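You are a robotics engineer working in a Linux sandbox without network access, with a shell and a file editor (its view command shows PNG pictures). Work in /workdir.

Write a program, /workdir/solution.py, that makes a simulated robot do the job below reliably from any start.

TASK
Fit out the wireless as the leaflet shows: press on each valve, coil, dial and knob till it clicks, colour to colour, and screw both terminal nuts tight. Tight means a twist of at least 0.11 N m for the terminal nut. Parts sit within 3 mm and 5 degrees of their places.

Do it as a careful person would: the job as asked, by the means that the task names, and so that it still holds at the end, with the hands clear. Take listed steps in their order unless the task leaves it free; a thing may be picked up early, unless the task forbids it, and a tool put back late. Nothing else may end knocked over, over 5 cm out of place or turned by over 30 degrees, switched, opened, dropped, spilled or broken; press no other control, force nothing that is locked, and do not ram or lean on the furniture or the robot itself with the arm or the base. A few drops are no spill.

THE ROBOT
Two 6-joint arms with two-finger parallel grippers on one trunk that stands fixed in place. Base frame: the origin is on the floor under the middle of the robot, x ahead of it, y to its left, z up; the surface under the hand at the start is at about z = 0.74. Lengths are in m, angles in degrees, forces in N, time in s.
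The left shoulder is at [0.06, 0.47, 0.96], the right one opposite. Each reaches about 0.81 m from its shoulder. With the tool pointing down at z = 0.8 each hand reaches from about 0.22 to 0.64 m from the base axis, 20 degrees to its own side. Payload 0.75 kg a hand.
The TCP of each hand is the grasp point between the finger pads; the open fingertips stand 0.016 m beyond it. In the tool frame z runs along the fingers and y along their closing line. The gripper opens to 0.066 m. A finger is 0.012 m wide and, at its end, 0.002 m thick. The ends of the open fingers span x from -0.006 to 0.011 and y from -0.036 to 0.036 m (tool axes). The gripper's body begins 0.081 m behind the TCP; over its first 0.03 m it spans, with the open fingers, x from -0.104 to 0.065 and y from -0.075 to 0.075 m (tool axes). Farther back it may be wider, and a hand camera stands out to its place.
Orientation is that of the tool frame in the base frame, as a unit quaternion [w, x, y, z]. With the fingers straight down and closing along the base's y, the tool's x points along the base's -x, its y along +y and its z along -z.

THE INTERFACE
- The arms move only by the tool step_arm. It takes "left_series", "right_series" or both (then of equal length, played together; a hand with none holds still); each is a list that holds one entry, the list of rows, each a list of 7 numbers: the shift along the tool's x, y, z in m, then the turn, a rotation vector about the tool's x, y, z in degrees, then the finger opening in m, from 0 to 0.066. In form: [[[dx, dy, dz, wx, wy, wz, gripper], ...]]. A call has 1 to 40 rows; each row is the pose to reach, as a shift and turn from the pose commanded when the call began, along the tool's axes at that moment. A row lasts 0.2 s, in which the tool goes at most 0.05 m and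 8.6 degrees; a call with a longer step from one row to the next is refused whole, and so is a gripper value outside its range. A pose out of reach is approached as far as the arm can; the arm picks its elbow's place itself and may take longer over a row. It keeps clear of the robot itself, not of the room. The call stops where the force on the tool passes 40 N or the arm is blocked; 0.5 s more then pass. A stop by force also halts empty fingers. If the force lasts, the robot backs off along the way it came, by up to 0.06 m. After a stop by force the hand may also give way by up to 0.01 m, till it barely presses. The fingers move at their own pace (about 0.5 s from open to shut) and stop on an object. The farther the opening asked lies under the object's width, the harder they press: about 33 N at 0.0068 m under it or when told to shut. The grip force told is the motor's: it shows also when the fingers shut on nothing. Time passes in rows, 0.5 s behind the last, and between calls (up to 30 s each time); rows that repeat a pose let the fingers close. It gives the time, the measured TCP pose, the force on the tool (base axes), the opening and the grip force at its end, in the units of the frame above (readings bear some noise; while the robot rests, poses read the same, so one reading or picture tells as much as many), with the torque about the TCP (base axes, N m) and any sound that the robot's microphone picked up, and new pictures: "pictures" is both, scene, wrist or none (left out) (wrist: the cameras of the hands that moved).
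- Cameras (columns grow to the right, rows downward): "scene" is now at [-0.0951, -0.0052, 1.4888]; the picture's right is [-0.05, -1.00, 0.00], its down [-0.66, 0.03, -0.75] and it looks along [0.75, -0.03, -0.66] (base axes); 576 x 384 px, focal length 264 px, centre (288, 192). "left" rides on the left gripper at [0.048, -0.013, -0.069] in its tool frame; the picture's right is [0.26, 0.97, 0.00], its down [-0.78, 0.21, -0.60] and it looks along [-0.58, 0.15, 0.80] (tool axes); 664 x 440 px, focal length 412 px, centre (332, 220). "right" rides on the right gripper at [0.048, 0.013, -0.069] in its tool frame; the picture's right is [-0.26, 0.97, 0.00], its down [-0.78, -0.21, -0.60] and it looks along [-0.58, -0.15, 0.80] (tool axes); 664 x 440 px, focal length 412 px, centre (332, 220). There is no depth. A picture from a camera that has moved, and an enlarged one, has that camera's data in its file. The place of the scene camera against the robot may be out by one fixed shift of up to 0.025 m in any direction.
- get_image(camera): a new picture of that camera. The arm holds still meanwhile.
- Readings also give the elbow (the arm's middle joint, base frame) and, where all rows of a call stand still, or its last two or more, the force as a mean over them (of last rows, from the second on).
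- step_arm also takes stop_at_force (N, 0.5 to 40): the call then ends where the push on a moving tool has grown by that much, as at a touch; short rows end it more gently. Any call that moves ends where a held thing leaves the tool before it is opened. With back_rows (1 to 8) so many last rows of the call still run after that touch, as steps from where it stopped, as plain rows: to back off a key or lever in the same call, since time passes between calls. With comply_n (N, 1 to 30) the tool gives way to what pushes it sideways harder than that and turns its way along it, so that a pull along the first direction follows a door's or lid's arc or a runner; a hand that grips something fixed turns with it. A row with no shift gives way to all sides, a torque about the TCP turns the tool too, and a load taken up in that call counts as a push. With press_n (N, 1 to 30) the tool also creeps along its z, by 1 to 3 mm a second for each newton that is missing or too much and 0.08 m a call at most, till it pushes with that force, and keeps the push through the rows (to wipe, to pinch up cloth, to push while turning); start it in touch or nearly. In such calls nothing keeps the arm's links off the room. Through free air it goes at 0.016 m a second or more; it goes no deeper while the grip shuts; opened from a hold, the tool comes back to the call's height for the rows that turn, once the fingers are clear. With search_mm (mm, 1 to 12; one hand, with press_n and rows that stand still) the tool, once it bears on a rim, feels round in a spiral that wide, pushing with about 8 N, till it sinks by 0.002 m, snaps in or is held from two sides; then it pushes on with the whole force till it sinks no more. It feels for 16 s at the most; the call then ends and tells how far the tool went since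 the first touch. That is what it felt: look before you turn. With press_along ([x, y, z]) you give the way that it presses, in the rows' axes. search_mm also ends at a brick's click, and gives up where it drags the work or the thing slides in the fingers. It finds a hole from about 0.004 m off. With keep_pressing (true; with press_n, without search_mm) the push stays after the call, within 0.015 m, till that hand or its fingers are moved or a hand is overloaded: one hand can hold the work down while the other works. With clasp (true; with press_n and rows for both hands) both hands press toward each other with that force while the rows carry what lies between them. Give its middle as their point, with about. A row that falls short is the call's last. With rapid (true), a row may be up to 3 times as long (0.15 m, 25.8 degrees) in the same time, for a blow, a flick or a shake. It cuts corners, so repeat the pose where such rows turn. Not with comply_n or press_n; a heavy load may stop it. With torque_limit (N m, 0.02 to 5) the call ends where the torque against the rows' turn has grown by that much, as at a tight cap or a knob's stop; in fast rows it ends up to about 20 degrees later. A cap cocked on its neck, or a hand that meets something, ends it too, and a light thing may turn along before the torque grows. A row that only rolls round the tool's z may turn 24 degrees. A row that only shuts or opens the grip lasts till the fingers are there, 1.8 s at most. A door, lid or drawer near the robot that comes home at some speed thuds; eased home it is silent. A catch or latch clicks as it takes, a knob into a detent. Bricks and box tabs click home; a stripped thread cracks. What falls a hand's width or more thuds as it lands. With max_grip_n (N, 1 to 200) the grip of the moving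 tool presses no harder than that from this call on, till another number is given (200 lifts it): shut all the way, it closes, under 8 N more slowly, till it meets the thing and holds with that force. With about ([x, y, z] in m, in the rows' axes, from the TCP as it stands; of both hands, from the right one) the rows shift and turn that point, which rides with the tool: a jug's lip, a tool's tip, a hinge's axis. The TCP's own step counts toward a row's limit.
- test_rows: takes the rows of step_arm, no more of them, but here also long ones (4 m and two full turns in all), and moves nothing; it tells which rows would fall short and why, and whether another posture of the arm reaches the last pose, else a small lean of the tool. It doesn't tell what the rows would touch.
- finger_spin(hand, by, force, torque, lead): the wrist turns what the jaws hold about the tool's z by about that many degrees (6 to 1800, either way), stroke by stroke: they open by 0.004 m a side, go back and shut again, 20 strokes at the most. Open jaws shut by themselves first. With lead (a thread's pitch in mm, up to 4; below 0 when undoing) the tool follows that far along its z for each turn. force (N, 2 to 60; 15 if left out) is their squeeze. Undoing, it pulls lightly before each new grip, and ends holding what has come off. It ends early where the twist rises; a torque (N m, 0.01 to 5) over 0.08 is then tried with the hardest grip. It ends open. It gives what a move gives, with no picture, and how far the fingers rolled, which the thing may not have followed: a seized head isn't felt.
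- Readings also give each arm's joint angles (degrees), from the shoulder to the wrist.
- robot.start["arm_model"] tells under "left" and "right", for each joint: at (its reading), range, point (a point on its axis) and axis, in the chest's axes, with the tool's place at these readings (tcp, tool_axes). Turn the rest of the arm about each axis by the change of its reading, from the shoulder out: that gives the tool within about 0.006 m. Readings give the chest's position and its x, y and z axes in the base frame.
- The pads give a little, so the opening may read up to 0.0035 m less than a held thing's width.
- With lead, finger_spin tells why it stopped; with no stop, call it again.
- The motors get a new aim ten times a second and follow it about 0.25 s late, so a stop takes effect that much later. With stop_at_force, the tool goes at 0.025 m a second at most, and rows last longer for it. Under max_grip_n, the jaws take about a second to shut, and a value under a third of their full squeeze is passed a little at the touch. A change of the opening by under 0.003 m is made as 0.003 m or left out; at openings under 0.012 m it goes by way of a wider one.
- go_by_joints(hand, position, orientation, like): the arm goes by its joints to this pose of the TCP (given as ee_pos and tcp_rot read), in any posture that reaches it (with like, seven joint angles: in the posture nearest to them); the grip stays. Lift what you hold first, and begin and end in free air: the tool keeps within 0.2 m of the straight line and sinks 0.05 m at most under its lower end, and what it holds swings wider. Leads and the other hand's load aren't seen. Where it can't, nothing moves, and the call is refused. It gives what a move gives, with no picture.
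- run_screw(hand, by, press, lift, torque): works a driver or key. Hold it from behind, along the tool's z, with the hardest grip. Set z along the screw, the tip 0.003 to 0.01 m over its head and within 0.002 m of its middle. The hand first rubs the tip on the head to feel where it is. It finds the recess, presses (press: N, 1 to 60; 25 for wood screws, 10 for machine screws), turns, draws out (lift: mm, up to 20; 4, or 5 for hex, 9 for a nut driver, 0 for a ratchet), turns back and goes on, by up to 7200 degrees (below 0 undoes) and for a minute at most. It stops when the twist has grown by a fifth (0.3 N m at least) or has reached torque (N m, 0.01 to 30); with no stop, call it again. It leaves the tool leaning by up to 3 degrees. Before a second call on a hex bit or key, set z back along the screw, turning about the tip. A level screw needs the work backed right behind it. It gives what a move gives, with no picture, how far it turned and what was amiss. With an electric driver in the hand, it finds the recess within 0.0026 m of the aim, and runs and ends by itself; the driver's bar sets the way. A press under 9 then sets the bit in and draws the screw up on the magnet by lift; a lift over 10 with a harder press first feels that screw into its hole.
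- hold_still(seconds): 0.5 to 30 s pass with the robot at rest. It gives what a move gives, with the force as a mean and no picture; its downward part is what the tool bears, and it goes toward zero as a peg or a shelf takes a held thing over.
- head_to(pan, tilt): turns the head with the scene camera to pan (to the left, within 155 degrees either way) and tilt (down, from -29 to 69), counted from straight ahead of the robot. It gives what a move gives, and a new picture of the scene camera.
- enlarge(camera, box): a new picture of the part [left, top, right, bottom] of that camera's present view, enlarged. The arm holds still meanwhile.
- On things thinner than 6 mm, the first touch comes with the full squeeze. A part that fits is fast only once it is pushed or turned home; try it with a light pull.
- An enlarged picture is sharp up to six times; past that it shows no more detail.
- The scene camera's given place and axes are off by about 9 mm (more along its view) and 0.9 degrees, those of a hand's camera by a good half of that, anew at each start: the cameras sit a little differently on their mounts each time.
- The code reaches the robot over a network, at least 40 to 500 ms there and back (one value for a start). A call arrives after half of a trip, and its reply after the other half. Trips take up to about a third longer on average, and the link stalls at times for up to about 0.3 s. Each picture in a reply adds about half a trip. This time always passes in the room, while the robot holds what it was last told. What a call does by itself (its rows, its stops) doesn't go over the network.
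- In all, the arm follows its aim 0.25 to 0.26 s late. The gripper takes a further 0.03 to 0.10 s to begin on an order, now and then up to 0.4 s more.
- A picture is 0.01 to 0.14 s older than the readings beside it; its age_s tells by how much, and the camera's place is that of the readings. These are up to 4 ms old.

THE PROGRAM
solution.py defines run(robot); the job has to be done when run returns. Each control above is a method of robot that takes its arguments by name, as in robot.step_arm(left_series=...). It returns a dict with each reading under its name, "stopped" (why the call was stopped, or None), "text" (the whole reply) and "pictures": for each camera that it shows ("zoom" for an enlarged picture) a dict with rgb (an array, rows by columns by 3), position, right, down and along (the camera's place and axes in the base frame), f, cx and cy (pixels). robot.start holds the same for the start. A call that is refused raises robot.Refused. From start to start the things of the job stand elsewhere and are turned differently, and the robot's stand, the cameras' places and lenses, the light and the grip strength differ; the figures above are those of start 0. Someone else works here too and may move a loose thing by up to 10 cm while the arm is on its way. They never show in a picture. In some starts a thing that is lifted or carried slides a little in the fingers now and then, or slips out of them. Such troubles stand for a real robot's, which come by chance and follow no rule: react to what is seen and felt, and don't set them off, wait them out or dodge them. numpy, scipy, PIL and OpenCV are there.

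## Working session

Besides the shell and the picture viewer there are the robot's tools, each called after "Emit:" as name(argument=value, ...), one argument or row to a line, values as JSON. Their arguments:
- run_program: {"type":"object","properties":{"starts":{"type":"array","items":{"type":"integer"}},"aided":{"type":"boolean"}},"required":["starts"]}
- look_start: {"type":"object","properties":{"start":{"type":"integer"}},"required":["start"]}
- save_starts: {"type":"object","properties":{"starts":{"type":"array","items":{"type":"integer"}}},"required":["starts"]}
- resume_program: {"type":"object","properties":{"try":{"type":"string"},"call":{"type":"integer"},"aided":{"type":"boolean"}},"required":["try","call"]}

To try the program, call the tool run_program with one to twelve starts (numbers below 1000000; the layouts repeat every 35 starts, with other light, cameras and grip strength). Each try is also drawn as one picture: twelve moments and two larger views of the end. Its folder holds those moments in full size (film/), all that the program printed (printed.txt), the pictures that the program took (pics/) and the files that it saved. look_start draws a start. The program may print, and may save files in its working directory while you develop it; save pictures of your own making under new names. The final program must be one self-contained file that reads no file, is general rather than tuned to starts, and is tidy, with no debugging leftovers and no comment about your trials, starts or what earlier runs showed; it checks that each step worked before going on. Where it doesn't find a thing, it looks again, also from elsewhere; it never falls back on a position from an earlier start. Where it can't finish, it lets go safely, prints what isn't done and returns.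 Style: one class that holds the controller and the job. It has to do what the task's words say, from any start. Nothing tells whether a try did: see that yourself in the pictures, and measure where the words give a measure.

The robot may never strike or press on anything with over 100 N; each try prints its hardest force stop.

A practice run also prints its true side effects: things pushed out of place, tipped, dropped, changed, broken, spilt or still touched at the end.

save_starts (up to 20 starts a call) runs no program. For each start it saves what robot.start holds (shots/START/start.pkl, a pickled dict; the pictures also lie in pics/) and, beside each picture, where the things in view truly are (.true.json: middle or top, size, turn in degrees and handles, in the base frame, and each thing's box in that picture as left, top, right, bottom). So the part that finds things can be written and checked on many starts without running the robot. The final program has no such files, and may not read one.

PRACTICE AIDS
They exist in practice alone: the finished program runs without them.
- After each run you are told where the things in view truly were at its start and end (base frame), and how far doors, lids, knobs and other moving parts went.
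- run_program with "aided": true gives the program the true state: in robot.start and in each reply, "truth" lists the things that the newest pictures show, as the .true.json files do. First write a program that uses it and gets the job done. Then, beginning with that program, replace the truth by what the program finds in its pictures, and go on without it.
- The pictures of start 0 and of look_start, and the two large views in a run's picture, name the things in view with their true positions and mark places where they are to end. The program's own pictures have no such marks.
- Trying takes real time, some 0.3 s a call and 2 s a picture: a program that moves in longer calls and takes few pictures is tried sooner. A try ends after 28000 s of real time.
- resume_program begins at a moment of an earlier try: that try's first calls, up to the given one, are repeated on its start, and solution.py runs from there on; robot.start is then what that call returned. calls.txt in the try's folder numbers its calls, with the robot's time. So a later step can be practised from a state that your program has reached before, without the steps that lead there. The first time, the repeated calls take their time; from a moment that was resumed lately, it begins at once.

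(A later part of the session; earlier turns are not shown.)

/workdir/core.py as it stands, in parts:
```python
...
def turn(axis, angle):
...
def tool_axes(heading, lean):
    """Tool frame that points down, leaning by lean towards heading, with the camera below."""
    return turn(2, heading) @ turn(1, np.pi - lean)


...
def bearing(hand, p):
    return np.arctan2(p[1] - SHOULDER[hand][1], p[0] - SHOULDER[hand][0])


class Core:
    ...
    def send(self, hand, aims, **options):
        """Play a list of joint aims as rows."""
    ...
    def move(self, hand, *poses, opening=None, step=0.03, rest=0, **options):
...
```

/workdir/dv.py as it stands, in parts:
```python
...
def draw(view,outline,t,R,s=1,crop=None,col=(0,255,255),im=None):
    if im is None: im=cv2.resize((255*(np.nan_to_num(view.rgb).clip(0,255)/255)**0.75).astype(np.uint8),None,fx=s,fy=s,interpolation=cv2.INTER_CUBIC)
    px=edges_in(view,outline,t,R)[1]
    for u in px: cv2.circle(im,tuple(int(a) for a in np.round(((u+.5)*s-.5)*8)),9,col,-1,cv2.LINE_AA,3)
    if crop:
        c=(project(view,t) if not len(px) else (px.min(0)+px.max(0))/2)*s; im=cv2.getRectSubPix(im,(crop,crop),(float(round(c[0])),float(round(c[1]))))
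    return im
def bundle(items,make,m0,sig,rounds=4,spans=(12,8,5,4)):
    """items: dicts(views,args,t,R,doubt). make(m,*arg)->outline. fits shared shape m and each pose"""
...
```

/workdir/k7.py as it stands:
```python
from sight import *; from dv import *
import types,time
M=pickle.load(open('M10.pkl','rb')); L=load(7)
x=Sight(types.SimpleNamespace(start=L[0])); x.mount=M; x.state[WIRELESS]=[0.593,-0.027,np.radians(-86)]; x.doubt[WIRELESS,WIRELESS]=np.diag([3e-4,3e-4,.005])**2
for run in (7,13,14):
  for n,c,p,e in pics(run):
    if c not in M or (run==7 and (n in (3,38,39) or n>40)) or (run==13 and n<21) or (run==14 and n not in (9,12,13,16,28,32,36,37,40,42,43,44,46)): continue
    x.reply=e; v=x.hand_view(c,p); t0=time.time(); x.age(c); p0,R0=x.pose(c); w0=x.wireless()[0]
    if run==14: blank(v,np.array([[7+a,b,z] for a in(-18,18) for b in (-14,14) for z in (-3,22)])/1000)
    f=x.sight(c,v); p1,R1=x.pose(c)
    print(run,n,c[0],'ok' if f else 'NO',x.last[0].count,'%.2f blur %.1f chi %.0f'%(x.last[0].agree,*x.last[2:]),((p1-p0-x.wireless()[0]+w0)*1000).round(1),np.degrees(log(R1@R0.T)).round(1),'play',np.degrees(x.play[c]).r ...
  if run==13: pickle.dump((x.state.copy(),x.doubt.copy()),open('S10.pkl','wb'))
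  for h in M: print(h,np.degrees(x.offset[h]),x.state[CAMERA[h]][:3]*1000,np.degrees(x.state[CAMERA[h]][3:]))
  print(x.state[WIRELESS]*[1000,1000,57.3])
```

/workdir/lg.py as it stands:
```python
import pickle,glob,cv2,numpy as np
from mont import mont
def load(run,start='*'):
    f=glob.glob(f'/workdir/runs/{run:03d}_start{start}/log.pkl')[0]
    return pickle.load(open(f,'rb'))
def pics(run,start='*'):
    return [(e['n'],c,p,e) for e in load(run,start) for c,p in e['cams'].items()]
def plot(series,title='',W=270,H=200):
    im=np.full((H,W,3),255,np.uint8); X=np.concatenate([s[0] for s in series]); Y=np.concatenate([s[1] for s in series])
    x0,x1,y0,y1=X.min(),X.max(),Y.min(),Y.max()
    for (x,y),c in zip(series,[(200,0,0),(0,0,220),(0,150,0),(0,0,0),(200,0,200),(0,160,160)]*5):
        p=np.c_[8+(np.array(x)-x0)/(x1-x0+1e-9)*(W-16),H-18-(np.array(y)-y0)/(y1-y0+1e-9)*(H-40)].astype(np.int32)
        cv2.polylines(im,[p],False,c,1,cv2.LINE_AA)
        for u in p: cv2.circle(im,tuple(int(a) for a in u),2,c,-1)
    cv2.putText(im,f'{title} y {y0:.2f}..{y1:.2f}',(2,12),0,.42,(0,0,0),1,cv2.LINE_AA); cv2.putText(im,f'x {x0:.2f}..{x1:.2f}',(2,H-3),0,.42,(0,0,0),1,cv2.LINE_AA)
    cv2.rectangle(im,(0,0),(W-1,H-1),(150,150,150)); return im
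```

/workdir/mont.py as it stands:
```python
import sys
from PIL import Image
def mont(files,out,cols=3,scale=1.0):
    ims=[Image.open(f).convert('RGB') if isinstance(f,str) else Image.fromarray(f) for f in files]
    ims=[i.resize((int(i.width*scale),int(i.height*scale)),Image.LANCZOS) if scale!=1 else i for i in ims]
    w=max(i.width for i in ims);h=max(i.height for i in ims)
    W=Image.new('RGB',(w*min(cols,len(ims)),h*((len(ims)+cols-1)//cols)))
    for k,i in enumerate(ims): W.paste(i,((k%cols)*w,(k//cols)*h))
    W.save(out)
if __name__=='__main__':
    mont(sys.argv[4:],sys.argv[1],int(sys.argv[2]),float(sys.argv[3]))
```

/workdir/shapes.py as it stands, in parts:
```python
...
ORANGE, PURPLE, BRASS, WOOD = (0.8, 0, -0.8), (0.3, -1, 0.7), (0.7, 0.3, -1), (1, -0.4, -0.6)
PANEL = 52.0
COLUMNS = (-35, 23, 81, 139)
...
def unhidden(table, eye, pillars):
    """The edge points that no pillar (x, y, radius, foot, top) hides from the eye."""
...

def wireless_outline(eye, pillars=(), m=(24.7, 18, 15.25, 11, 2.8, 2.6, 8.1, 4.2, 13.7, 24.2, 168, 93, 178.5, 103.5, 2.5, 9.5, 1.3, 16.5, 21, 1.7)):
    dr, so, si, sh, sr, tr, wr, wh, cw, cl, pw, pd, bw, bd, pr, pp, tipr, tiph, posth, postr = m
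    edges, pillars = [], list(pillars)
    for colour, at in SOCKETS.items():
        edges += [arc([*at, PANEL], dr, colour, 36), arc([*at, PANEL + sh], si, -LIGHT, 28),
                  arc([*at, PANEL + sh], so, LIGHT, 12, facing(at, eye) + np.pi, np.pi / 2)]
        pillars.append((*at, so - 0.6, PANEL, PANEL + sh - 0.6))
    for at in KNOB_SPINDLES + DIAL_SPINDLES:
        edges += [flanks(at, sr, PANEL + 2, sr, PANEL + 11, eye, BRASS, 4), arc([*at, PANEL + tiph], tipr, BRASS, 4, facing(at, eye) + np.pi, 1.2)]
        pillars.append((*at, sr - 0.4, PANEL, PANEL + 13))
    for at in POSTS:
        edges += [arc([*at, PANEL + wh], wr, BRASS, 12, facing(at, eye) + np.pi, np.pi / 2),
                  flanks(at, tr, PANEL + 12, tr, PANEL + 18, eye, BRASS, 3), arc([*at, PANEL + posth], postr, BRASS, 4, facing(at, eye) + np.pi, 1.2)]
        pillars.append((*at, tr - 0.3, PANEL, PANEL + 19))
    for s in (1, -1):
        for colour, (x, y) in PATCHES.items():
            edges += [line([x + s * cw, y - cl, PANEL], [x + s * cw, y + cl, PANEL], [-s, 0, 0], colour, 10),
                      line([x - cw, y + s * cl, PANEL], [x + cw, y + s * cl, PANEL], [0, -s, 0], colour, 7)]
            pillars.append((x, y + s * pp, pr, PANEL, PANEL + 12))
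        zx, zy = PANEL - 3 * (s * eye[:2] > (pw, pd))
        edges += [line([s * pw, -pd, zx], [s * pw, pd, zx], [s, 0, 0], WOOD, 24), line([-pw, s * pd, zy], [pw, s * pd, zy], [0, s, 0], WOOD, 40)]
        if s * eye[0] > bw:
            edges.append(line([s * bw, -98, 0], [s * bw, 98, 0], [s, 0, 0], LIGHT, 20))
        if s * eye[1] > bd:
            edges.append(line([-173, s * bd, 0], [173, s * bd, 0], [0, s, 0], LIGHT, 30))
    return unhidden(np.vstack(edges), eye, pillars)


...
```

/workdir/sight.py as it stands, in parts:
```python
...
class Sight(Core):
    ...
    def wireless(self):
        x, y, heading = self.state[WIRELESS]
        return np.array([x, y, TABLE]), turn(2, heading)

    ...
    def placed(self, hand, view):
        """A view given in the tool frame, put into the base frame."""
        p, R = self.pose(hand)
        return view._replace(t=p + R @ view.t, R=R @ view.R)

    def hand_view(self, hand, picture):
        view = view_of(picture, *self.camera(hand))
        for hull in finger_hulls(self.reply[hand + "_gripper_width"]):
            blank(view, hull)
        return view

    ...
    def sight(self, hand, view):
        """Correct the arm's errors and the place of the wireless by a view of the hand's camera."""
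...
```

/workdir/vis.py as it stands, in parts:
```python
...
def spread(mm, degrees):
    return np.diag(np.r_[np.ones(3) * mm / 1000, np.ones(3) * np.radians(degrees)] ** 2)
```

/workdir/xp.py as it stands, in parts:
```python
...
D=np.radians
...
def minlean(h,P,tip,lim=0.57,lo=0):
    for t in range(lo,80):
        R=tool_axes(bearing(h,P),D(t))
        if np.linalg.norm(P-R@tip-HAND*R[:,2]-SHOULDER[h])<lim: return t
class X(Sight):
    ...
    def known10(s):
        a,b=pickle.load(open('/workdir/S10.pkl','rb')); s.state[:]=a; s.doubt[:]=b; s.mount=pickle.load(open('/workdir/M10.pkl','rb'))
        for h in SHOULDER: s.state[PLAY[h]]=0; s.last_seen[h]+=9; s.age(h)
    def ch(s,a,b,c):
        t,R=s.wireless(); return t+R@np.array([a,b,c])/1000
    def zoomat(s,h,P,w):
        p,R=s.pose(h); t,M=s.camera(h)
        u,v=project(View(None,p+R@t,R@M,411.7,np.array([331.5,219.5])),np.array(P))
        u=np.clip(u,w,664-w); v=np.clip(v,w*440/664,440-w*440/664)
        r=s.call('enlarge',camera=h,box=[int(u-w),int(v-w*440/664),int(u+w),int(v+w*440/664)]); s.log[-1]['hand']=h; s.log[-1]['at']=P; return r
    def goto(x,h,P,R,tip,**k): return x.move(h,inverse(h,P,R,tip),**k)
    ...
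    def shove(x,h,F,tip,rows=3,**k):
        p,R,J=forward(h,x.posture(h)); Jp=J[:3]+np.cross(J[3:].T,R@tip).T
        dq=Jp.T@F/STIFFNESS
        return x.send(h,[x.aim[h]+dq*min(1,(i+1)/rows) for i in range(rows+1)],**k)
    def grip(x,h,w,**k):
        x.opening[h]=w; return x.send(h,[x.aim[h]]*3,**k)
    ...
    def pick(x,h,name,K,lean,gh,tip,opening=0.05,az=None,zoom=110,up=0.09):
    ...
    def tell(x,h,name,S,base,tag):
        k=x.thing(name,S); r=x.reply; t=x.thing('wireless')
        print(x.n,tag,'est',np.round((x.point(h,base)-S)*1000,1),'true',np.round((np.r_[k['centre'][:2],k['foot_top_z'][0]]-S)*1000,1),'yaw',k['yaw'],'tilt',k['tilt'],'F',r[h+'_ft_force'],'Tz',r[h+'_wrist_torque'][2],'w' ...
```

View /workdir/v/a.png

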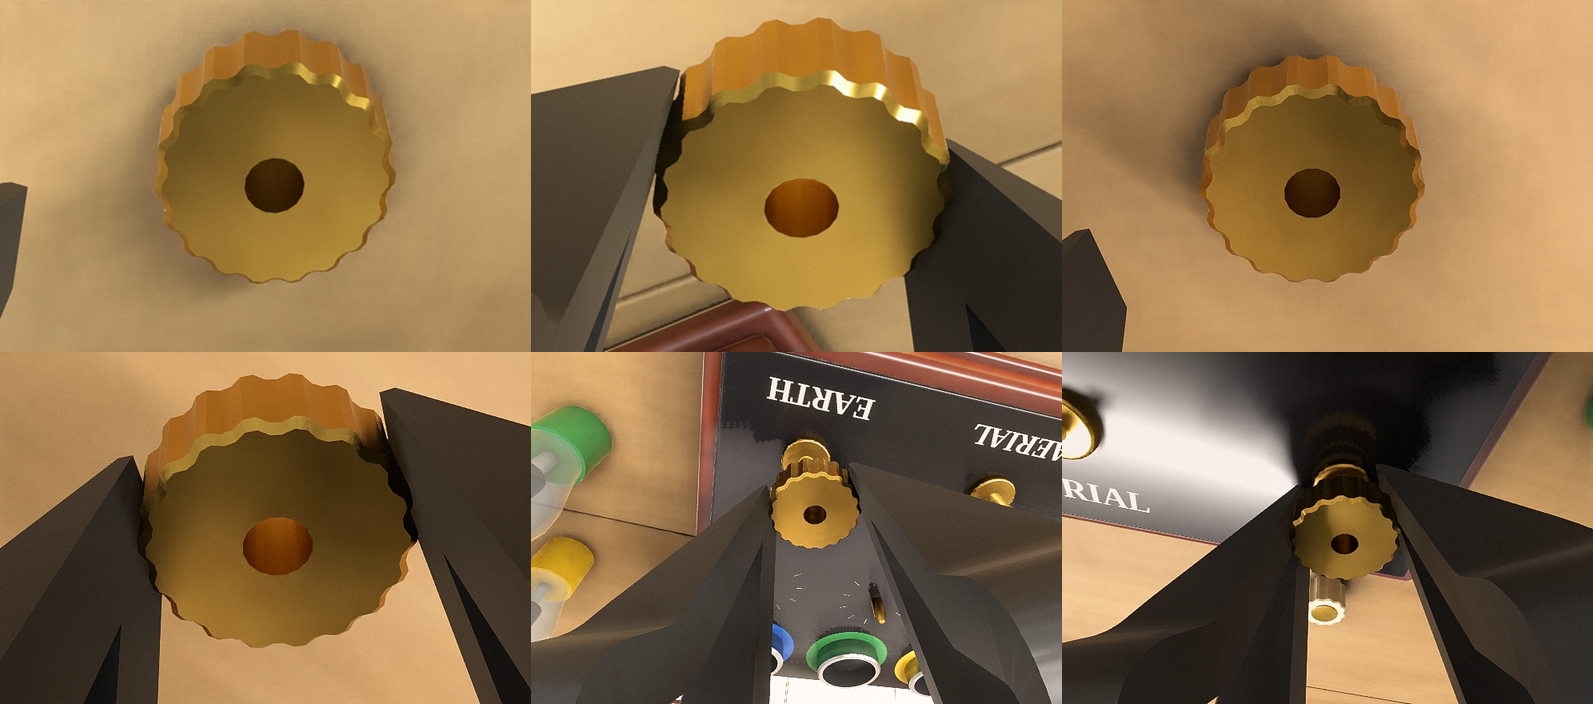

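```bash
cd /workdir
cat > r1.py <<'E'
from xp import *
import json,glob
rows=[]
for n in range(35):
    T=json.load(open(glob.glob(f'shots/{n}/pics/*scene.true.json')[0])); T=T if isinstance(T,list) else T.get('things',T)
    w=[t for t in T if 'wireless' in t['name']][0]; c=np.r_[w['centre'][:2],0.74]; R=turn(2,D(w['yaw']))
    tip=np.array([0.003,0,0.009]); row=[]
    for h,xy,z,lim in [('right',POSTS[0],76,.595),('right',POSTS[1],76,.595)]+[('right',k,70,.575) for k in KNOB_SPINDLES[::3]]+[('left',KNOB_SPINDLES[0],70,.575),('left',DIAL_SPINDLES[1],72,.575)]+[('left',k,100,.575) for k in PATCHES.values()]+[('right',k,110,.575) for k in SOCKETS.values()]+[('left',SOCKETS[RED],110,.575)]:
        row.append(minlean(h,c+R@np.r_[xy,z]/1000,tip,lim) or 0)
    rows.append(row); 
rows=np.array(rows); print('post1 post2 knob0 knob3 Lknob0 dial1 orange purple red yellow green blue Lred')
print(np.sort(rows,0)[[0,5,10,17,24,29,32,33,34]]); print(rows[:,0]); print(rows[:,8]); print(rows[:,7])
E
python3 r1.py
```

```text
post1 post2 knob0 knob3 Lknob0 dial1 orange purple red yellow green blue Lred
[[ 0  0 26  0 20 10  7 17 36 22 10  0  0]
 [ 0  0 34  3 30 17 18 28 49 35 24 15 42]
 [ 0  0 38  6 35 20 24 34 52 38 28 19 45]
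 [ 1  0 40 10 38 23 29 37 56 43 32 23 50]
 [ 6  0 45 15 42 26 35 43 62 47 36 29 57]
 [ 8  0 48 19 43 28 44 51 67 50 40 34 61]
 [ 8  0 50 22 49 30 50 58 70 52 44 38 64]
 [ 8  0 51 24 50 30 53 61 71 53 45 41 67]
 [ 9  1 53 25 50 31 55 63 75 55 47 42 77]]
[9 6 0 8 0 0 4 6 5 0 6 0 6 4 4 8 4 0 8 1 1 0 0 0 8 8 1 0 6 0 0 0 0 5 0]
[75 62 36 70 50 47 58 65 62 49 66 49 63 59 60 67 61 52 71 54 56 53 44 41 67 69 54 47 66 52 50 54 51 60 52]
[58 63 35 36 28 17 28 37 34 49 42 49 61 53 42 33 29 27 35 30 43 35 38 26 52 51 49 34 39 36 42 47 28 36 41]
```

```bash
cd /workdir && python3 - <<'E'
from lg import *
P=pics(7)
mont([p['rgb'] for n,c,p,e in P if n in (38,39)],'v/a.png',2,1)
print([(n,c) for n,c,p,e in P if n in (38,39)])
E
```

```text
[(38, 'zoom'), (39, 'left')]
```

View /workdir/v/a.png

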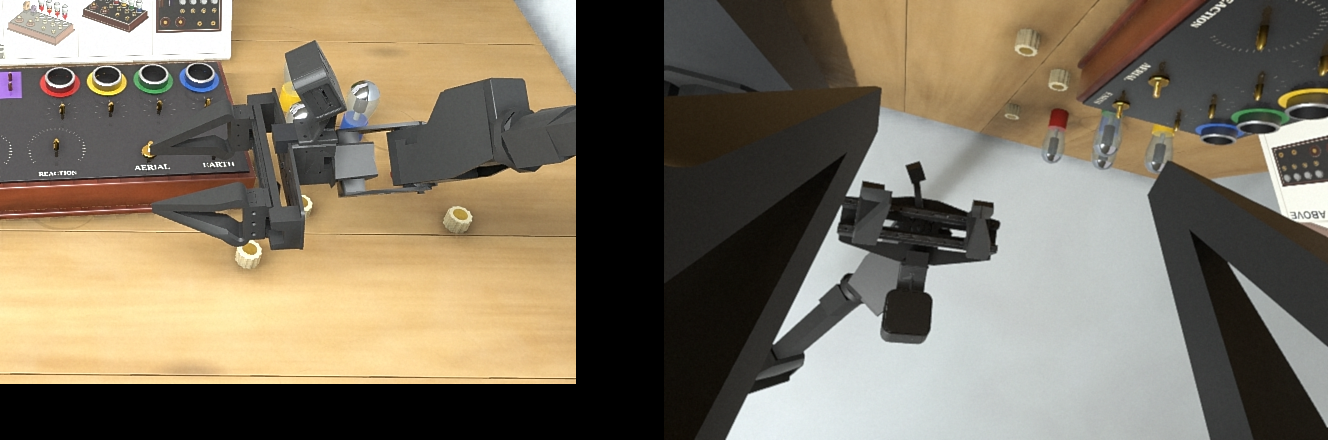

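```bash
cd /workdir && cat > r2.py <<'E'
from xp import *
import json,glob
tip=np.array([0.003,0,0.009])
def ml(h,P,az,lim):
    for t in range(0,91):
        R=tool_axes(az,D(t))
        if np.linalg.norm(P-R@tip-HAND*R[:,2]-SHOULDER[h])<lim: return t
    return 99
def best(h,P,az):
    return min(np.linalg.norm(P-tool_axes(az,D(t))@(tip+HAND*UP)-SHOULDER[h]) for t in range(0,71))
for n in range(35):
    T=json.load(open(glob.glob(f'shots/{n}/pics/*scene.true.json')[0])); T=T if isinstance(T,list) else T.get('things',T)
    for f in glob.glob(f'shots/{n}/pics/*left.true.json'):
        U=json.load(open(f)); T=T+(U if isinstance(U,list) else U['things'])
    w=[t for t in T if 'wireless' in t['name']][0]; c=np.r_[w['centre'][:2],0.74]; R=turn(2,D(w['yaw'])); row=[]
    for name,col,z in(('orange',ORANGE,55),('purple',PURPLE,45)):
        P=c+R@np.r_[PATCHES[col],52+z]/1000; az=D(w['yaw']+90)
        k=[t for t in T if name in t['name']]
        row+=[ml('left',P,az,.575),ml('left',P,az,.595),round(best('left',P,az)*1000)]
        if k: Q=np.r_[k[0]['centre'][:2],0.74+z/1000]; a=D(k[0]['yaw']+90); row+=['pick',ml('left',Q,a,.575),ml('left',Q,a,.595),round(best('left',Q,a)*1000),'|']
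    print(n,w['centre'][:2],w['yaw'],*row)
E
python3 r2.py
```

```text
0 [0.607, -0.024] -101.0 55 46 551 pick 45 38 533 | 71 56 576 pick 16 11 446 |
1 [0.598, -0.036] -106.0 59 49 558 pick 27 21 479 | 76 58 579 pick 8 2 415 |
2 [0.513, -0.037] -104.0 31 25 490 pick 18 13 449 | 39 32 518 pick 15 9 462 |
3 [0.582, -0.006] -87.0 33 26 509 pick 34 24 542 | 48 39 547 pick 3 0 402 |
4 [0.552, -0.029] -80.0 25 17 505 pick 20 15 460 | 46 34 551 pick 50 37 563 |
5 [0.521, -0.01] -78.0 9 1 472 pick 26 20 479 | 26 17 520 pick 24 17 506 |
6 [0.57, -0.022] -74.0 26 17 517 pick 37 30 520 | 54 39 565 pick 1 0 397 |
7 [0.593, -0.031] -78.0 39 30 536 pick 99 99 615 | 99 53 581 pick 8 1 438 |
8 [0.564, 0.0] -93.0 30 24 494 pick 32 25 500 | 41 33 528 pick 3 0 443 |
9 [0.559, -0.027] -110.0 46 39 529 pick 48 39 549 | 52 44 546 pick 10 4 421 |
10 [0.593, -0.027] -86.0 41 33 531 pick 24 18 493 | 65 49 571 pick 32 26 503 |
11 [0.563, -0.037] -105.0 46 38 530 pick 16 10 464 | 55 46 553 pick 37 30 516 |
12 [0.599, -0.036] -104.0 57 48 556 pick 25 19 473 | 76 58 579 pick 6 0 452 |
13 [0.588, -0.033] -101.0 50 42 541 pick 62 41 573 | 63 52 568 pick 19 12 479 |
14 [0.592, -0.044] -81.0 44 35 543 pick 65 42 574 | 99 59 587 pick 7 1 431 |
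15 [0.59, -0.023] -74.0 34 24 531 pick 19 14 464 | 99 49 579 pick 13 7 443 |
16 [0.564, -0.006] -84.0 26 19 496 pick 41 31 543 | 41 32 537 pick 11 5 425 |
17 [0.547, -0.018] -83.0 23 15 493 pick 33 27 505 | 39 30 536 pick 9 3 454 |
18 [0.585, -0.009] -84.0 33 26 513 pick 23 14 519 | 51 40 554 pick 12 6 445 |
19 [0.57, -0.036] -74.0 31 21 528 pick 27 19 514 | 99 46 576 pick 32 25 497 |
20 [0.575, -0.033] -94.0 41 34 525 pick 18 11 498 | 56 46 559 pick 41 34 522 |
21 [0.574, -0.043] -79.0 36 27 531 pick 24 16 497 | 99 49 577 pick 21 13 499 |
22 [0.555, -0.057] -86.0 37 29 526 pick 15 9 440 | 61 46 568 pick 11 6 427 |
23 [0.529, -0.043] -81.0 22 14 501 pick 15 9 468 | 42 31 547 pick 33 27 501 |
24 [0.593, -0.018] -102.0 49 41 538 pick 13 7 432 | 60 49 562 pick 24 18 472 |
25 [0.594, -0.016] -101.0 48 40 536 pick 14 9 444 | 59 49 561 pick 49 33 567 |
26 [0.574, -0.034] -102.0 46 39 532 pick 14 9 437 | 57 47 558 pick 39 32 517 |
27 [0.555, -0.043] -85.0 33 25 516 pick 23 17 469 | 53 41 558 pick 39 32 521 |
28 [0.576, -0.005] -95.0 36 29 508 pick 99 42 580 | 47 38 540 pick 31 24 507 |
29 [0.548, -0.011] -100.0 33 26 495 pick 29 23 487 | 41 33 523 pick 44 32 553 |
30 [0.557, -0.026] -101.0 39 32 513 pick 28 21 507 | 48 40 540 pick 31 25 493 |
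31 [0.576, -0.04] -96.0 44 37 532 pick 35 29 503 | 60 48 564 pick 31 25 498 |
32 [0.556, -0.031] -78.0 26 17 511 pick 34 26 525 | 49 36 558 pick 21 15 477 |
33 [0.592, -0.042] -73.0 42 30 547 pick 34 26 529 | 99 99 596 pick 17 11 449 |
34 [0.564, -0.031] -96.0 39 31 517 pick 26 20 488 | 51 42 549 pick 8 3 426 |
```

```bash
cd /workdir && cat > solution.py <<'E'
import sys; sys.path.insert(0,'/workdir')
from xp import *
def tries(x,h,N,S,R,base,top,offs,az,firm=1):
    for off in offs:
        o=turn(2,az)@np.r_[off,0]/1000
        x.goto(h,S+(top+0.012)*UP,R,base,step=0.004); x.goto(h,S+o+(top+0.007)*UP,R,base,step=0.004); x.goto(h,S+o+(top+0.003)*UP,R,base,step=0.004,pictures='wrist'); x.tell(h,N,S,base,f'over {off}')
        x.goto(h,S+o+(top-0.006)*UP,R,base,step=0.002,rest=1,pictures='wrist'); x.tell(h,N,S,base,'  down')
def press(x,h,N,S,base):
    for k in range(8):
        r=x.shove(h,-4*UP,base,pictures='wrist'); x.tell(h,N,S,base,f'push {4*k+4}')
        if r['stopped'] or 'heard' in r['text']: break
    x.send(h,[x.aim[h]-0.5*x.lead[h],x.aim[h]-x.lead[h]]); x.lead[h]*=0
def run(robot):
    x=X(robot); x.known10()
    x.move('left',(np.array([0.35,0.35,1.0]),tool_axes(0,0.2)))
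    h='right'; tip=np.array([0.003,0,0.008]); N='red valve'; K=np.array([0.554,-0.4,0.74])
    S=x.ch(-35,62,52); lean=minlean(h,S+0.06*UP,tip,0.575); print('lean',lean)
    x.move(h,(np.array([0.42,-0.38,0.95]),tool_axes(0.3,0.6)))
    base,R0=x.pick(h,N,K,lean,0.06,tip,0.062,zoom=300,up=0.13)
    az=bearing(h,S); R=turn(2,az-bearing(h,K))@R0
    x.goto(h,S+0.07*UP,R,base); x.goto(h,S+0.03*UP,R,base,step=0.01,pictures='wrist')
    o='left'; P=S+0.03*UP; a=D(-55); x.move(o,(P-0.17*np.array([np.cos(a),np.sin(a),0])+0.05*UP,tool_axes(a,D(35))),pictures='wrist'); x.zoomat(o,P,150)
    tries(x,h,N,S,R,base,0.011,[(0,0),(2.5,0),(-2.5,0),(0,2.5),(0,-2.5),(0,0)],az)
    x.zoomat(o,P,150)
    press(x,h,N,S,base); x.grip(h,0.06); x.goto(h,S+0.1*UP,R,base,step=0.015,pictures='both'); x.tell(h,N,S,base,'off'); x.zoomat(o,P,150)
    x.move(h,(np.array([0.35,-0.35,1.0]),tool_axes(0,0.2)))
    h='left'; N='purple'; K=np.array([0.721,0.328,0.74]); S=x.ch(-96,62,52); az=x.state[38]+np.pi/2
    x.move(h,(np.array([0.55,0.3,0.95]),tool_axes(0,0.7)))
    base,R0=x.pick(h,N,K,55,0.042,tip,0.05,az=D(5),zoom=300,up=0.13)
    R=turn(2,az-D(5))@R0
    x.goto(h,S+0.07*UP,R,base); x.goto(h,S+0.03*UP,R,base,step=0.01,pictures='wrist')
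    o='right'; P=S+0.03*UP; a=D(55); x.move(o,(P-0.24*np.array([np.cos(a),np.sin(a),0])+0.07*UP,tool_axes(a,D(35))),pictures='wrist'); x.zoomat(o,P,120)
    tries(x,h,N,S,R,base,0.012,[(0,0),(2.5,0),(0,-2.5),(0,0)],az)
    x.zoomat(o,P,120)
    press(x,h,N,S,base); x.grip(h,0.045); x.goto(h,S+0.1*UP,R,base,step=0.015,pictures='both'); x.tell(h,N,S,base,'off'); x.zoomat(o,P,120)
    x.move(o,(np.array([0.35,-0.35,1.0]),tool_axes(0,0.2)))
    N='dial'; K=np.array([0.47,0.341,0.74]); S=x.ch(-128,-48,52)
    x.move(h,(np.array([0.5,0.25,0.95]),tool_axes(-0.3,0.5)))
    base,R0=x.pick(h,N,K,15,0.017,tip,0.062,zoom=200)
    az=bearing(h,S); R=turn(2,az-bearing(h,K))@R0
    x.goto(h,S+0.07*UP,R,base); tries(x,h,N,S,R,base,0.017,[(0,0)],az)
    press(x,h,N,S,base); x.grip(h,0.06); x.goto(h,S+0.06*UP,R,base,step=0.015,pictures='both'); x.tell(h,N,S,base,'off')
E
```

```text
(no output)
```

Emit:
run_program(
  starts=[10],
  aided=true,
)

```text
start 10: the program ran to its end; ended at 220 s after 114 calls; force stops 0; side effects: none; picture: runs/016_start10/film.png
truly, at the start (base frame, m): valve wireless middle [0.593, -0.027, 0.776], turned -86.0 degrees; red valve middle [0.554, -0.4, 0.784], turned -103.0 degrees; yellow valve middle [0.675, -0.288, 0.784], turned -107.0 degrees; green valve middle [0.585, -0.273, 0.784], turned -67.0 degrees; blue valve middle [0.623, -0.354, 0.784], turned -113.0 degrees; orange coil middle [0.654, 0.221, 0.777], turned -83.0 degrees; purple coil middle [0.721, 0.328, 0.77], turned -85.0 degrees; large brown dial middle [0.535, 0.239, 0.752], turned -75.0 degrees; large brown dial middle [0.47, 0.341, 0.752], turned -116.0 degrees; small cream knob middle [0.434, -0.194, 0.749], turned -104.0 degrees; small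 cream knob middle [0.499, -0.263, 0.749], turned -80.0 degrees; small cream knob middle [0.484, -0.439, 0.749], turned -89.0 degrees; small cream knob middle [0.465, 0.26, 0.749], turned -56.0 degrees; terminal nut middle [0.386, 0.185, 0.748], turned -65.0 degrees; terminal nut middle [0.568, 0.385, 0.748], turned -101.0 degrees
truly, at the end (base frame, m): valve wireless middle [0.593, -0.027, 0.776], turned -86.0 degrees; red valve middle [0.652, 0.012, 0.84], turned -70.0 degrees; yellow valve middle [0.675, -0.288, 0.784], turned -107.0 degrees; green valve middle [0.585, -0.273, 0.784], turned -67.0 degrees; blue valve middle [0.623, -0.354, 0.784], turned -113.0 degrees; orange coil middle [0.654, 0.221, 0.777], turned -83.0 degrees; purple coil middle [0.648, 0.073, 0.826], turned -86.0 degrees; large brown dial middle [0.535, 0.239, 0.752], turned -75.0 degrees; large brown dial middle [0.536, 0.097, 0.809], turned -150.0 degrees; small cream knob middle [0.434, -0.194, 0.749], turned -104.0 degrees; small cream knob middle [0.499, -0.263, 0.749], turned -80.0 degrees; small cream knob middle [0.484, -0.439, 0.749], turned -89.0 degrees; small cream knob middle [0.465, 0.26, 0.749], turned -56.0 degrees; terminal nut middle [0.386, 0.185, 0.748], turned -65.0 degrees; terminal nut middle [0.568, 0.385, 0.748], turned -101.0 degrees; leaflet middle [0.848, -0.006, 0.873], turned -86.0 degrees
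heard: snap
47 off est [ -5.4   7.7 102. ] true [-0.9 -0.9  4. ] yaw -70.0 tilt 0 F [1.9, 1.2, -7.6] Tz -0.03 w 0.0597 
60 picked purple err [-0.65 -2.77 -3.78] base [33.64 -3.17 31.25] w 0.0188 tilt 0
69 over (0, 0) est [ 0.8  0.5 14.8] true [-2.3  0.3 15. ] yaw -85.0 tilt 0 F [-6.8, 7.0, 5.9] Tz 0.25 w 0.0188 
70   down est [2.  0.4 6.2] true [-1.3  0.3  6. ] yaw -85.0 tilt 1 F [-6.6, 8.4, 4.7] Tz 0.25 w 0.0188 
73 over (2.5, 0) est [ 1.6 -1.4 16.6] true [-1.3 -1.7 17. ] yaw -86.0 tilt 1 F [-13.4, 11.7, 3.1] Tz 0.2 w 0.0188 
74   down est [ 3.8 -1.9 14.2] true [ 0.7 -1.7 14. ] yaw -86.0 tilt 1 F [-16.8, 16.4, 8.9] Tz -0.21 w 0.0188 
77 over (0, -2.5) est [ 1.1 -2.8 15.5] true [-1.3 -2.7 16. ] yaw -86.0 tilt 1 F [-17.1, 17.8, 2.6] Tz -0.05 w 0.0188 
78   down est [ 3.2 -5.3 15.7] true [-0.3 -5.7 16. ] yaw -87.0 tilt 2 F [3.4, -4.1, 8.6] Tz 0.23 w 0.0188 
81 over (0, 0) est [ 0.2  1.1 14.1] true [-2.3  0.3 14. ] yaw -86.0 tilt 1 F [2.9, -2.1, 5.4] Tz 0.27 w 0.0188 
82   down est [1.1 0.2 5.9] true [-1.3  0.3  6. ] yaw -86.0 tilt 1 F [-8.6, 9.0, 3.5] Tz 0.08 w 0.0188 
84 push 4 est [ 1.8 -0.1  4.7] true [-1.3 -0.7  5. ] yaw -86.0 tilt 1 F [-8.5, 9.0, 10.1] Tz -0.28 w 0.0188 
85 push 8 est [1.5 0.2 4.5] true [-1.3  0.3  5. ] yaw -86.0 tilt 1 F [-8.1, 9.2, 16.5] Tz -0.34 w 0.0188 
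86 push 12 est [ 2.  -0.   3.6] true [-1.3 -0.7  4. ] yaw -86.0 tilt 1 F [12.5, -10.0, 18.8] Tz 0.18 w 0.0188 heard: snap
89 off est [-0.   2.2 97.5] true [-0.3 -0.7  4. ] yaw -86.0 tilt 0 F [7.5, -5.9, -5.8] Tz -0.2 w 0.0449 
99 picked dial err [ 0.11  0.03 -0.45] base [ 7.06  0.76 23.72] w 0.0323 tilt 0
105 over (0, 0) est [-0.5 -0.2 17.9] true [-4.1  1.7 19. ] yaw -148.0 tilt 1 F [-2.3, 1.6, 6.9] Tz -0.01 w 0.031 
106   down est [ 2.3 -1.  10.8] true [-1.1  0.7  9. ] yaw -148.0 tilt 5 F [5.7, -3.5, 4.7] Tz 0.05 w 0.0314 
107 push 4 est [ 2.6 -1.2  6.6] true [-1.1  0.7  5. ] yaw -148.0 tilt 5 F [-1.4, 2.4, 5.9] Tz 0.0 w 0.0314 
108 push 8 est [ 2.7 -1.1  5.2] true [-1.1  0.7  4. ] yaw -148.0 tilt 5 F [14.1, -11.7, 12.2] Tz 0.07 w 0.0314 
109 push 12 est [ 2.7 -1.1  5.1] true [-1.1  0.7  4. ] yaw -148.0 tilt 5 F [13.9, -11.1, 18.6] Tz 0.07 w 0.0314 
110 push 16 est [ 2.8 -1.1  5.1] true [-1.1  0.7  3. ] yaw -148.0 tilt 5 F [5.6, -4.2, 22.1] Tz 0.09 w 0.0314 
111 push 20 est [-0.3  0.2 -0.7] true [-1.1 -0.3  4. ] yaw -150.0 tilt 1 F [-0.4, 1.6, 22.2] Tz 0.1 w 0.0304 heard: snap
114 off est [-2.6  2.4 51.8] true [-0.1 -0.3  5. ] yaw -150.0 tilt 0 F [1.9, -0.2, -6.2] Tz 0.0 w 0.0604
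```

```bash
cd /workdir && head -20 runs/016_start10/printed.txt | cut -c1-150; python3 - <<'E'
from lg import *
P=pics(16)
print([(n,c) for n,c,p,e in P if c=='zoom' or n in range(12,20)])
Z=[p['rgb'] for n,c,p,e in P if c=='zoom']
W=[p['rgb'] for n,c,p,e in P if (n,c) in ((14,'right'),(69,'left'),(105,'left'))]
mont([Z[k] for k in (1,2,4,5,7,9,10)]+W,'v/a.png',4,0.62)
E
```

```text
lean 68
9 picked red valve err [ 0.31 -0.3  -0.56] base [58.26  1.78 30.41] w 0.0356 tilt 1
18 over (0, 0) est [-0.1  0.6 11.3] true [-2.9  3.1 15. ] yaw -71.0 tilt 1 F [1.0, 3.0, 5.4] Tz -0.09 w 0.0356 
19   down est [ 2.3  2.8 11.1] true [-0.9  4.1 15. ] yaw -71.0 tilt 1 F [-13.1, -13.4, 9.5] Tz 0.03 w 0.0356 
22 over (2.5, 0) est [ 1.3  1.7 11.9] true [-0.9  3.1 15. ] yaw -71.0 tilt 2 F [-12.7, -15.8, 5.0] Tz -0.08 w 0.0356 
23   down est [ 3.1  3.4 11.2] true [ 0.1  4.1 15. ] yaw -71.0 tilt 1 F [-4.9, -5.6, 8.2] Tz 0.0 w 0.0356 
26 over (-2.5, 0) est [-1.4 -2.2 16. ] true [-3.9 -0.9 19. ] yaw -71.0 tilt 1 F [-14.1, -15.2, 3.6] Tz 0.04 w 0.0356 
27   down est [-0.1 -1.1 11. ] true [-2.9  0.1 15. ] yaw -71.0 tilt 1 F [-14.4, -14.3, 6.6] Tz -0.03 w 0.0356 
30 over (0, 2.5) est [-2.   2.7 14.6] true [-3.9  4.1 18. ] yaw -71.0 tilt 1 F [-0.6, 0.5, 4.1] Tz -0.1 w 0.0356 
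31   down est [-0.8  3.3 11.4] true [-3.9  4.1 15. ] yaw -71.0 tilt 1 F [-11.1, -14.0, 7.5] Tz 0.01 w 0.0356 
34 over (0, -2.5) est [ 2.4 -2.6 16.5] true [ 0.1 -0.9 20. ] yaw -71.0 tilt 1 F [-7.2, -4.6, 3.7] Tz 0.02 w 0.0356 
35   down est [ 2.4 -1.6  5.7] true [-0.9  1.1  9. ] yaw -71.0 tilt 1 F [-13.5, -9.4, 3.8] Tz 0.0 w 0.0356 
38 over (0, 0) est [-0.8 -0.6 12.9] true [-2.9  1.1 16. ] yaw -71.0 tilt 2 F [-1.8, -1.1, 3.8] Tz -0.11 w 0.0356 
39   down est [ 1.4 -1.3  6.8] true [-0.9  0.1 10. ] yaw -71.0 tilt 2 F [-5.1, -9.0, 5.3] Tz -0.08 w 0.0356 
41 push 4 est [ 1.  -2.2  1.7] true [-0.9  0.1  5. ] yaw -71.0 tilt 1 F [1.5, 3.2, 7.7] Tz -0.04 w 0.0356 
42 push 8 est [ 1.1 -2.9  1.5] true [-0.9 -0.9  5. ] yaw -71.0 tilt 0 F [1.4, 1.1, 14.0] Tz 0.05 w 0.0356 
43 push 12 est [ 0.4 -3.8  1.3] true [-0.9 -0.9  5. ] yaw -71.0 tilt 0 F [1.0, -0.6, 20.7] Tz -0.05 w 0.0356 
44 push 16 est [ 0.  -4.3  0.1] true [-0.9 -0.9  4. ] yaw -71.0 tilt 0 F [6.2, 4.3, 24.6] Tz -0.07 w 0.0356 heard: snap
47 off est [ -5.4   7.7 102. ] true [-0.9 -0.9  4. ] yaw -70.0 tilt 0 F [1.9, 1.2, -7.6] Tz -0.03 w 0.0597 
60 picked purple err [-0.65 -2.77 -3.78] base [33.64 -3.17 31.25] w 0.0188 tilt 0
[(5, 'zoom'), (11, 'zoom'), (13, 'right'), (14, 'left'), (15, 'zoom'), (18, 'right'), (19, 'right'), (40, 'zoom'), (48, 'zoom'), (53, 'zoom'), (62, 'zoom'), (66, 'zoom'), (83, 'zoom'), (90, 'zoom'), (95, 'zoom'), (101, 'zoom')]
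```

View /workdir/v/a.png

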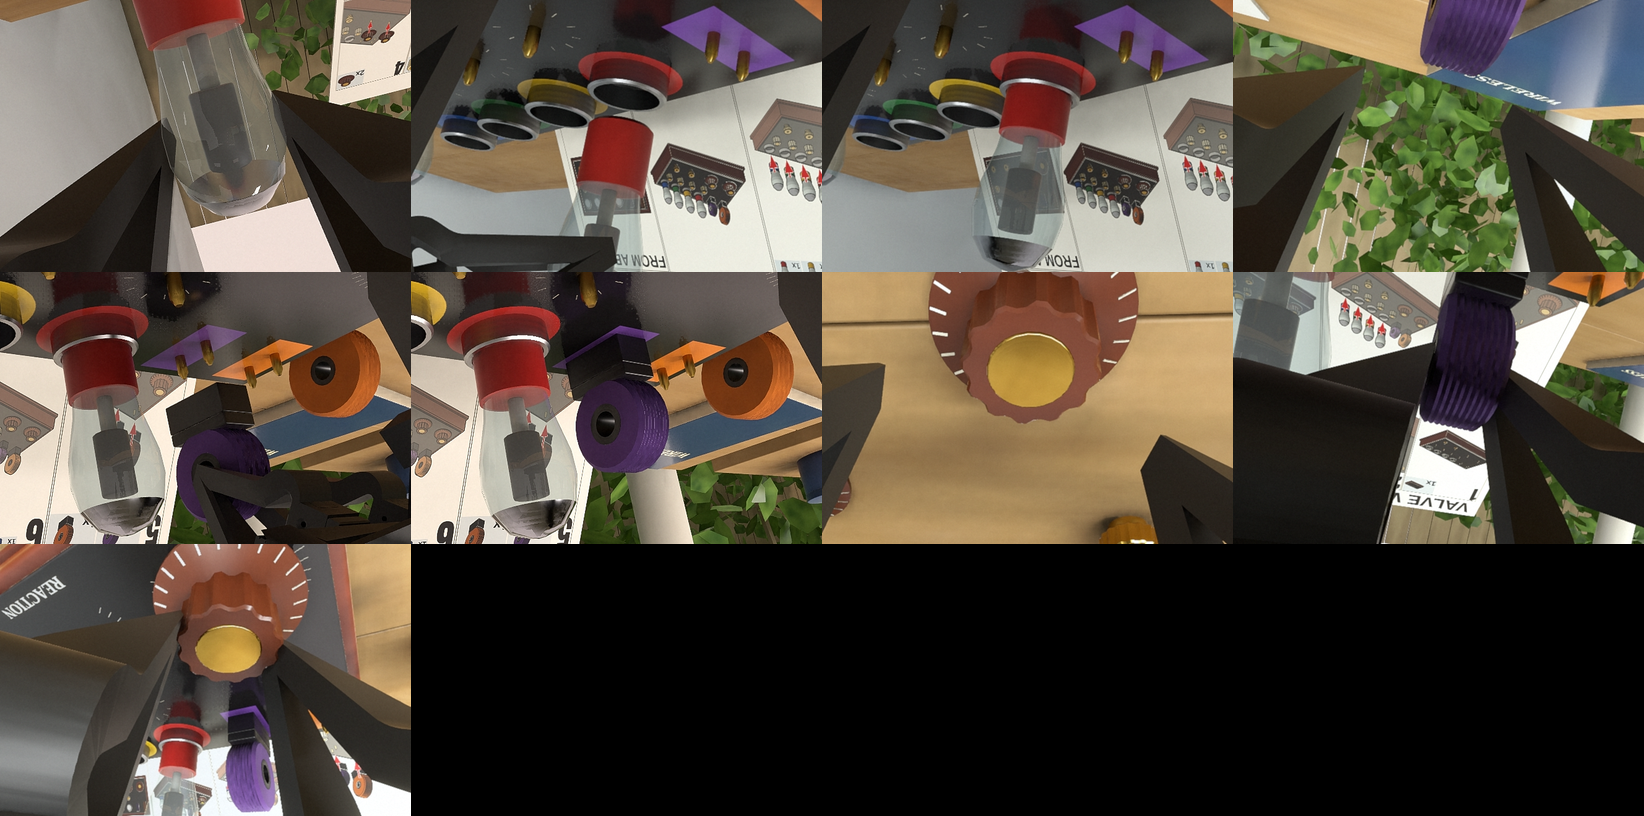

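```bash
cd /workdir
python3 - <<'E'
s=open('shapes.py').read()
s=s.replace('PANEL = 52.0','PANEL = 56.0').replace('1.3, 16.5, 21, 1.7))','1.3, 14, 18, 1.7, 4, 3))').replace('2.6, 8.1, 4.2,','2.8, 9, 3,').replace('posth, postr = m','posth, postr, fz, pt = m')
s=s.replace('-98, 0]','-98, fz]').replace(' 98, 0]',' 98, fz]').replace('s * bd, 0]','s * bd, fz]').replace('PANEL - 3 *','PANEL - pt *')
s=s.replace('PANEL + 2, sr, PANEL + 11','PANEL + 1, sr, PANEL + 9').replace('sr - 0.4, PANEL, PANEL + 13','sr - 0.4, PANEL, PANEL + 10').replace('PANEL + 12, tr, PANEL + 18','PANEL + 10, tr, PANEL + 15').replace('PANEL, PANEL + 19','PANEL, PANEL + 15')
s=s.replace('    return unhidden(np.vstack(edges), eye, pillars)','    return unhidden(np.vstack(edges), eye, pillars) if pillars and keep is None else np.vstack(edges)[keep]').replace('pillars=(), m=','pillars=(), keep=None, m=')
open('shapes.py','w').write(s)
E
sed -i 's/x.state\[WIRELESS\]=\[0.593,-0.027,np.radians(-86)\]; x.doubt.*$/x.state[WIRELESS]=[0.6,-0.02,np.radians(-88)]/' k7.py; python3 k7.py | grep -v '^[0-9]' | head -6
cat > c1.py <<'E'
from sight import *; from dv import *
import types,inspect
m0=np.array(inspect.signature(wireless_outline).parameters['m'].default,float)
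M=pickle.load(open('M10.pkl','rb')); L=load(7)
x=Sight(types.SimpleNamespace(start=L[0])); x.mount=M; a,b=pickle.load(open('S10.pkl','rb')); x.state[:]=a; x.doubt[:]=b
items=[]
for run in (7,13):
  for n,c,p,e in pics(run):
    if (run==7 and (c not in M or n in (3,38,39) or n>40)) or (run==13 and n<21): continue
    h=e.get('hand',c); x.reply=e if c in M else x.reply; v=x.hand_view(h,p); f=x.sight(h,v) if c in M else None; v=x.placed(h,v); t,R=x.wireless()
    eye=(v.t-t)@R*1000; full=wireless_outline(eye,keep=slice(None)); vis=wireless_outline(eye); keep=np.array([(np.abs(vis-r).sum(1)<1e-9).any() for r in full])
    items.append(dict(run=run,n=n,views=[v],args=[(keep,eye)],t=t,R=R,doubt=spread(1.5,0.3) if c in M else spread(.5,.15)))
make=lambda m,keep,eye:(lambda e,tab=wireless_outline(eye,keep=keep,m=m):tab)
m=bundle(items,make,m0,np.ones(len(m0))*1.0,5,(8,6,5,4)); print('dr, so, si, sh, sr, tr, wr, wh, cw, cl, pw, pd, bw, bd, pr, pp, tipr, tiph, posth, postr, fz, pt')
mont([draw(it['views'][0],make(m,*it['args'][0]),it['fit'].t,it['fit'].R) for it in items if it['run']==13 and it['n'] in (22,25,28,31,24,27)],'v/a.png',3,0.8)
E
time python3 c1.py | tail -3
```

```text
left [ 1.24 -0.72  0.89 -3.34 -0.65  1.13] [0.79 0.35 1.43] [ 0.22 -0.2  -0.08]
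right [-0.73 -0.4   0.04  1.97 -0.01  2.14] [0.29 0.24 1.57] [-0.28  0.02 -0.  ]
[593.92 -27.28 -85.8 ]
left [ 1.33 -0.78  0.99 -3.3  -0.69  1.27] [0.82 0.53 1.45] [ 0.28 -0.2  -0.11]
right [-0.65 -0.13 -0.3   1.79  0.07  2.41] [0.13 0.61 0.8 ] [-0.47  0.02 -0.06]
[594.42 -26.25 -85.83]
round 0 [ 24.64  18.06  15.35  11.     2.78   2.88   8.63   3.63  13.72  24.19 167.72  92.65 178.25 103.26   2.5    9.5    1.66  13.08  17.26   1.87   2.46   3.88] rms 0.71Traceback (most recent call last):
  File "/workdir/c1.py", line 14, in <module>
    m=bundle(items,make,m0,np.ones(len(m0))*1.0,5,(8,6,5,4)); print('dr, so, si, sh, sr, tr, wr, wh, cw, cl, pw, pd, bw, bd, pr, pp, tipr, tiph, posth, postr, fz, pt')
  File "/workdir/dv.py", line 19, in bundle
    f=align(it['views'],[make(m,*a) for a in it['args']],it['t'],it['R'],it['doubt'],spans if r==0 else spans[-2:],it['x']); it['x']=f.shift; it['fit']=f
                         ~~~~^^^^^^
  File "/workdir/c1.py", line 13, in <lambda>
    make=lambda m,keep,eye:(lambda e,tab=wireless_outline(eye,keep=keep,m=m):tab)
                                         ~~~~~~~~~~~~~~~~^^^^^^^^^^^^^^^^^^^
  File "/workdir/shapes.py", line 53, in wireless_outline
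    return unhidden(np.vstack(edges), eye, pillars) if pillars and keep is None else np.vstack(edges)[keep]
                                                                                     ~~~~~~~~~~~~~~~~^^^^^^
IndexError: boolean index did not match indexed array along axis 0; size of axis is 646 but size of corresponding boolean axis is 616

real	0m6.011s
user	0m5.457s
sys	0m0.249s
```

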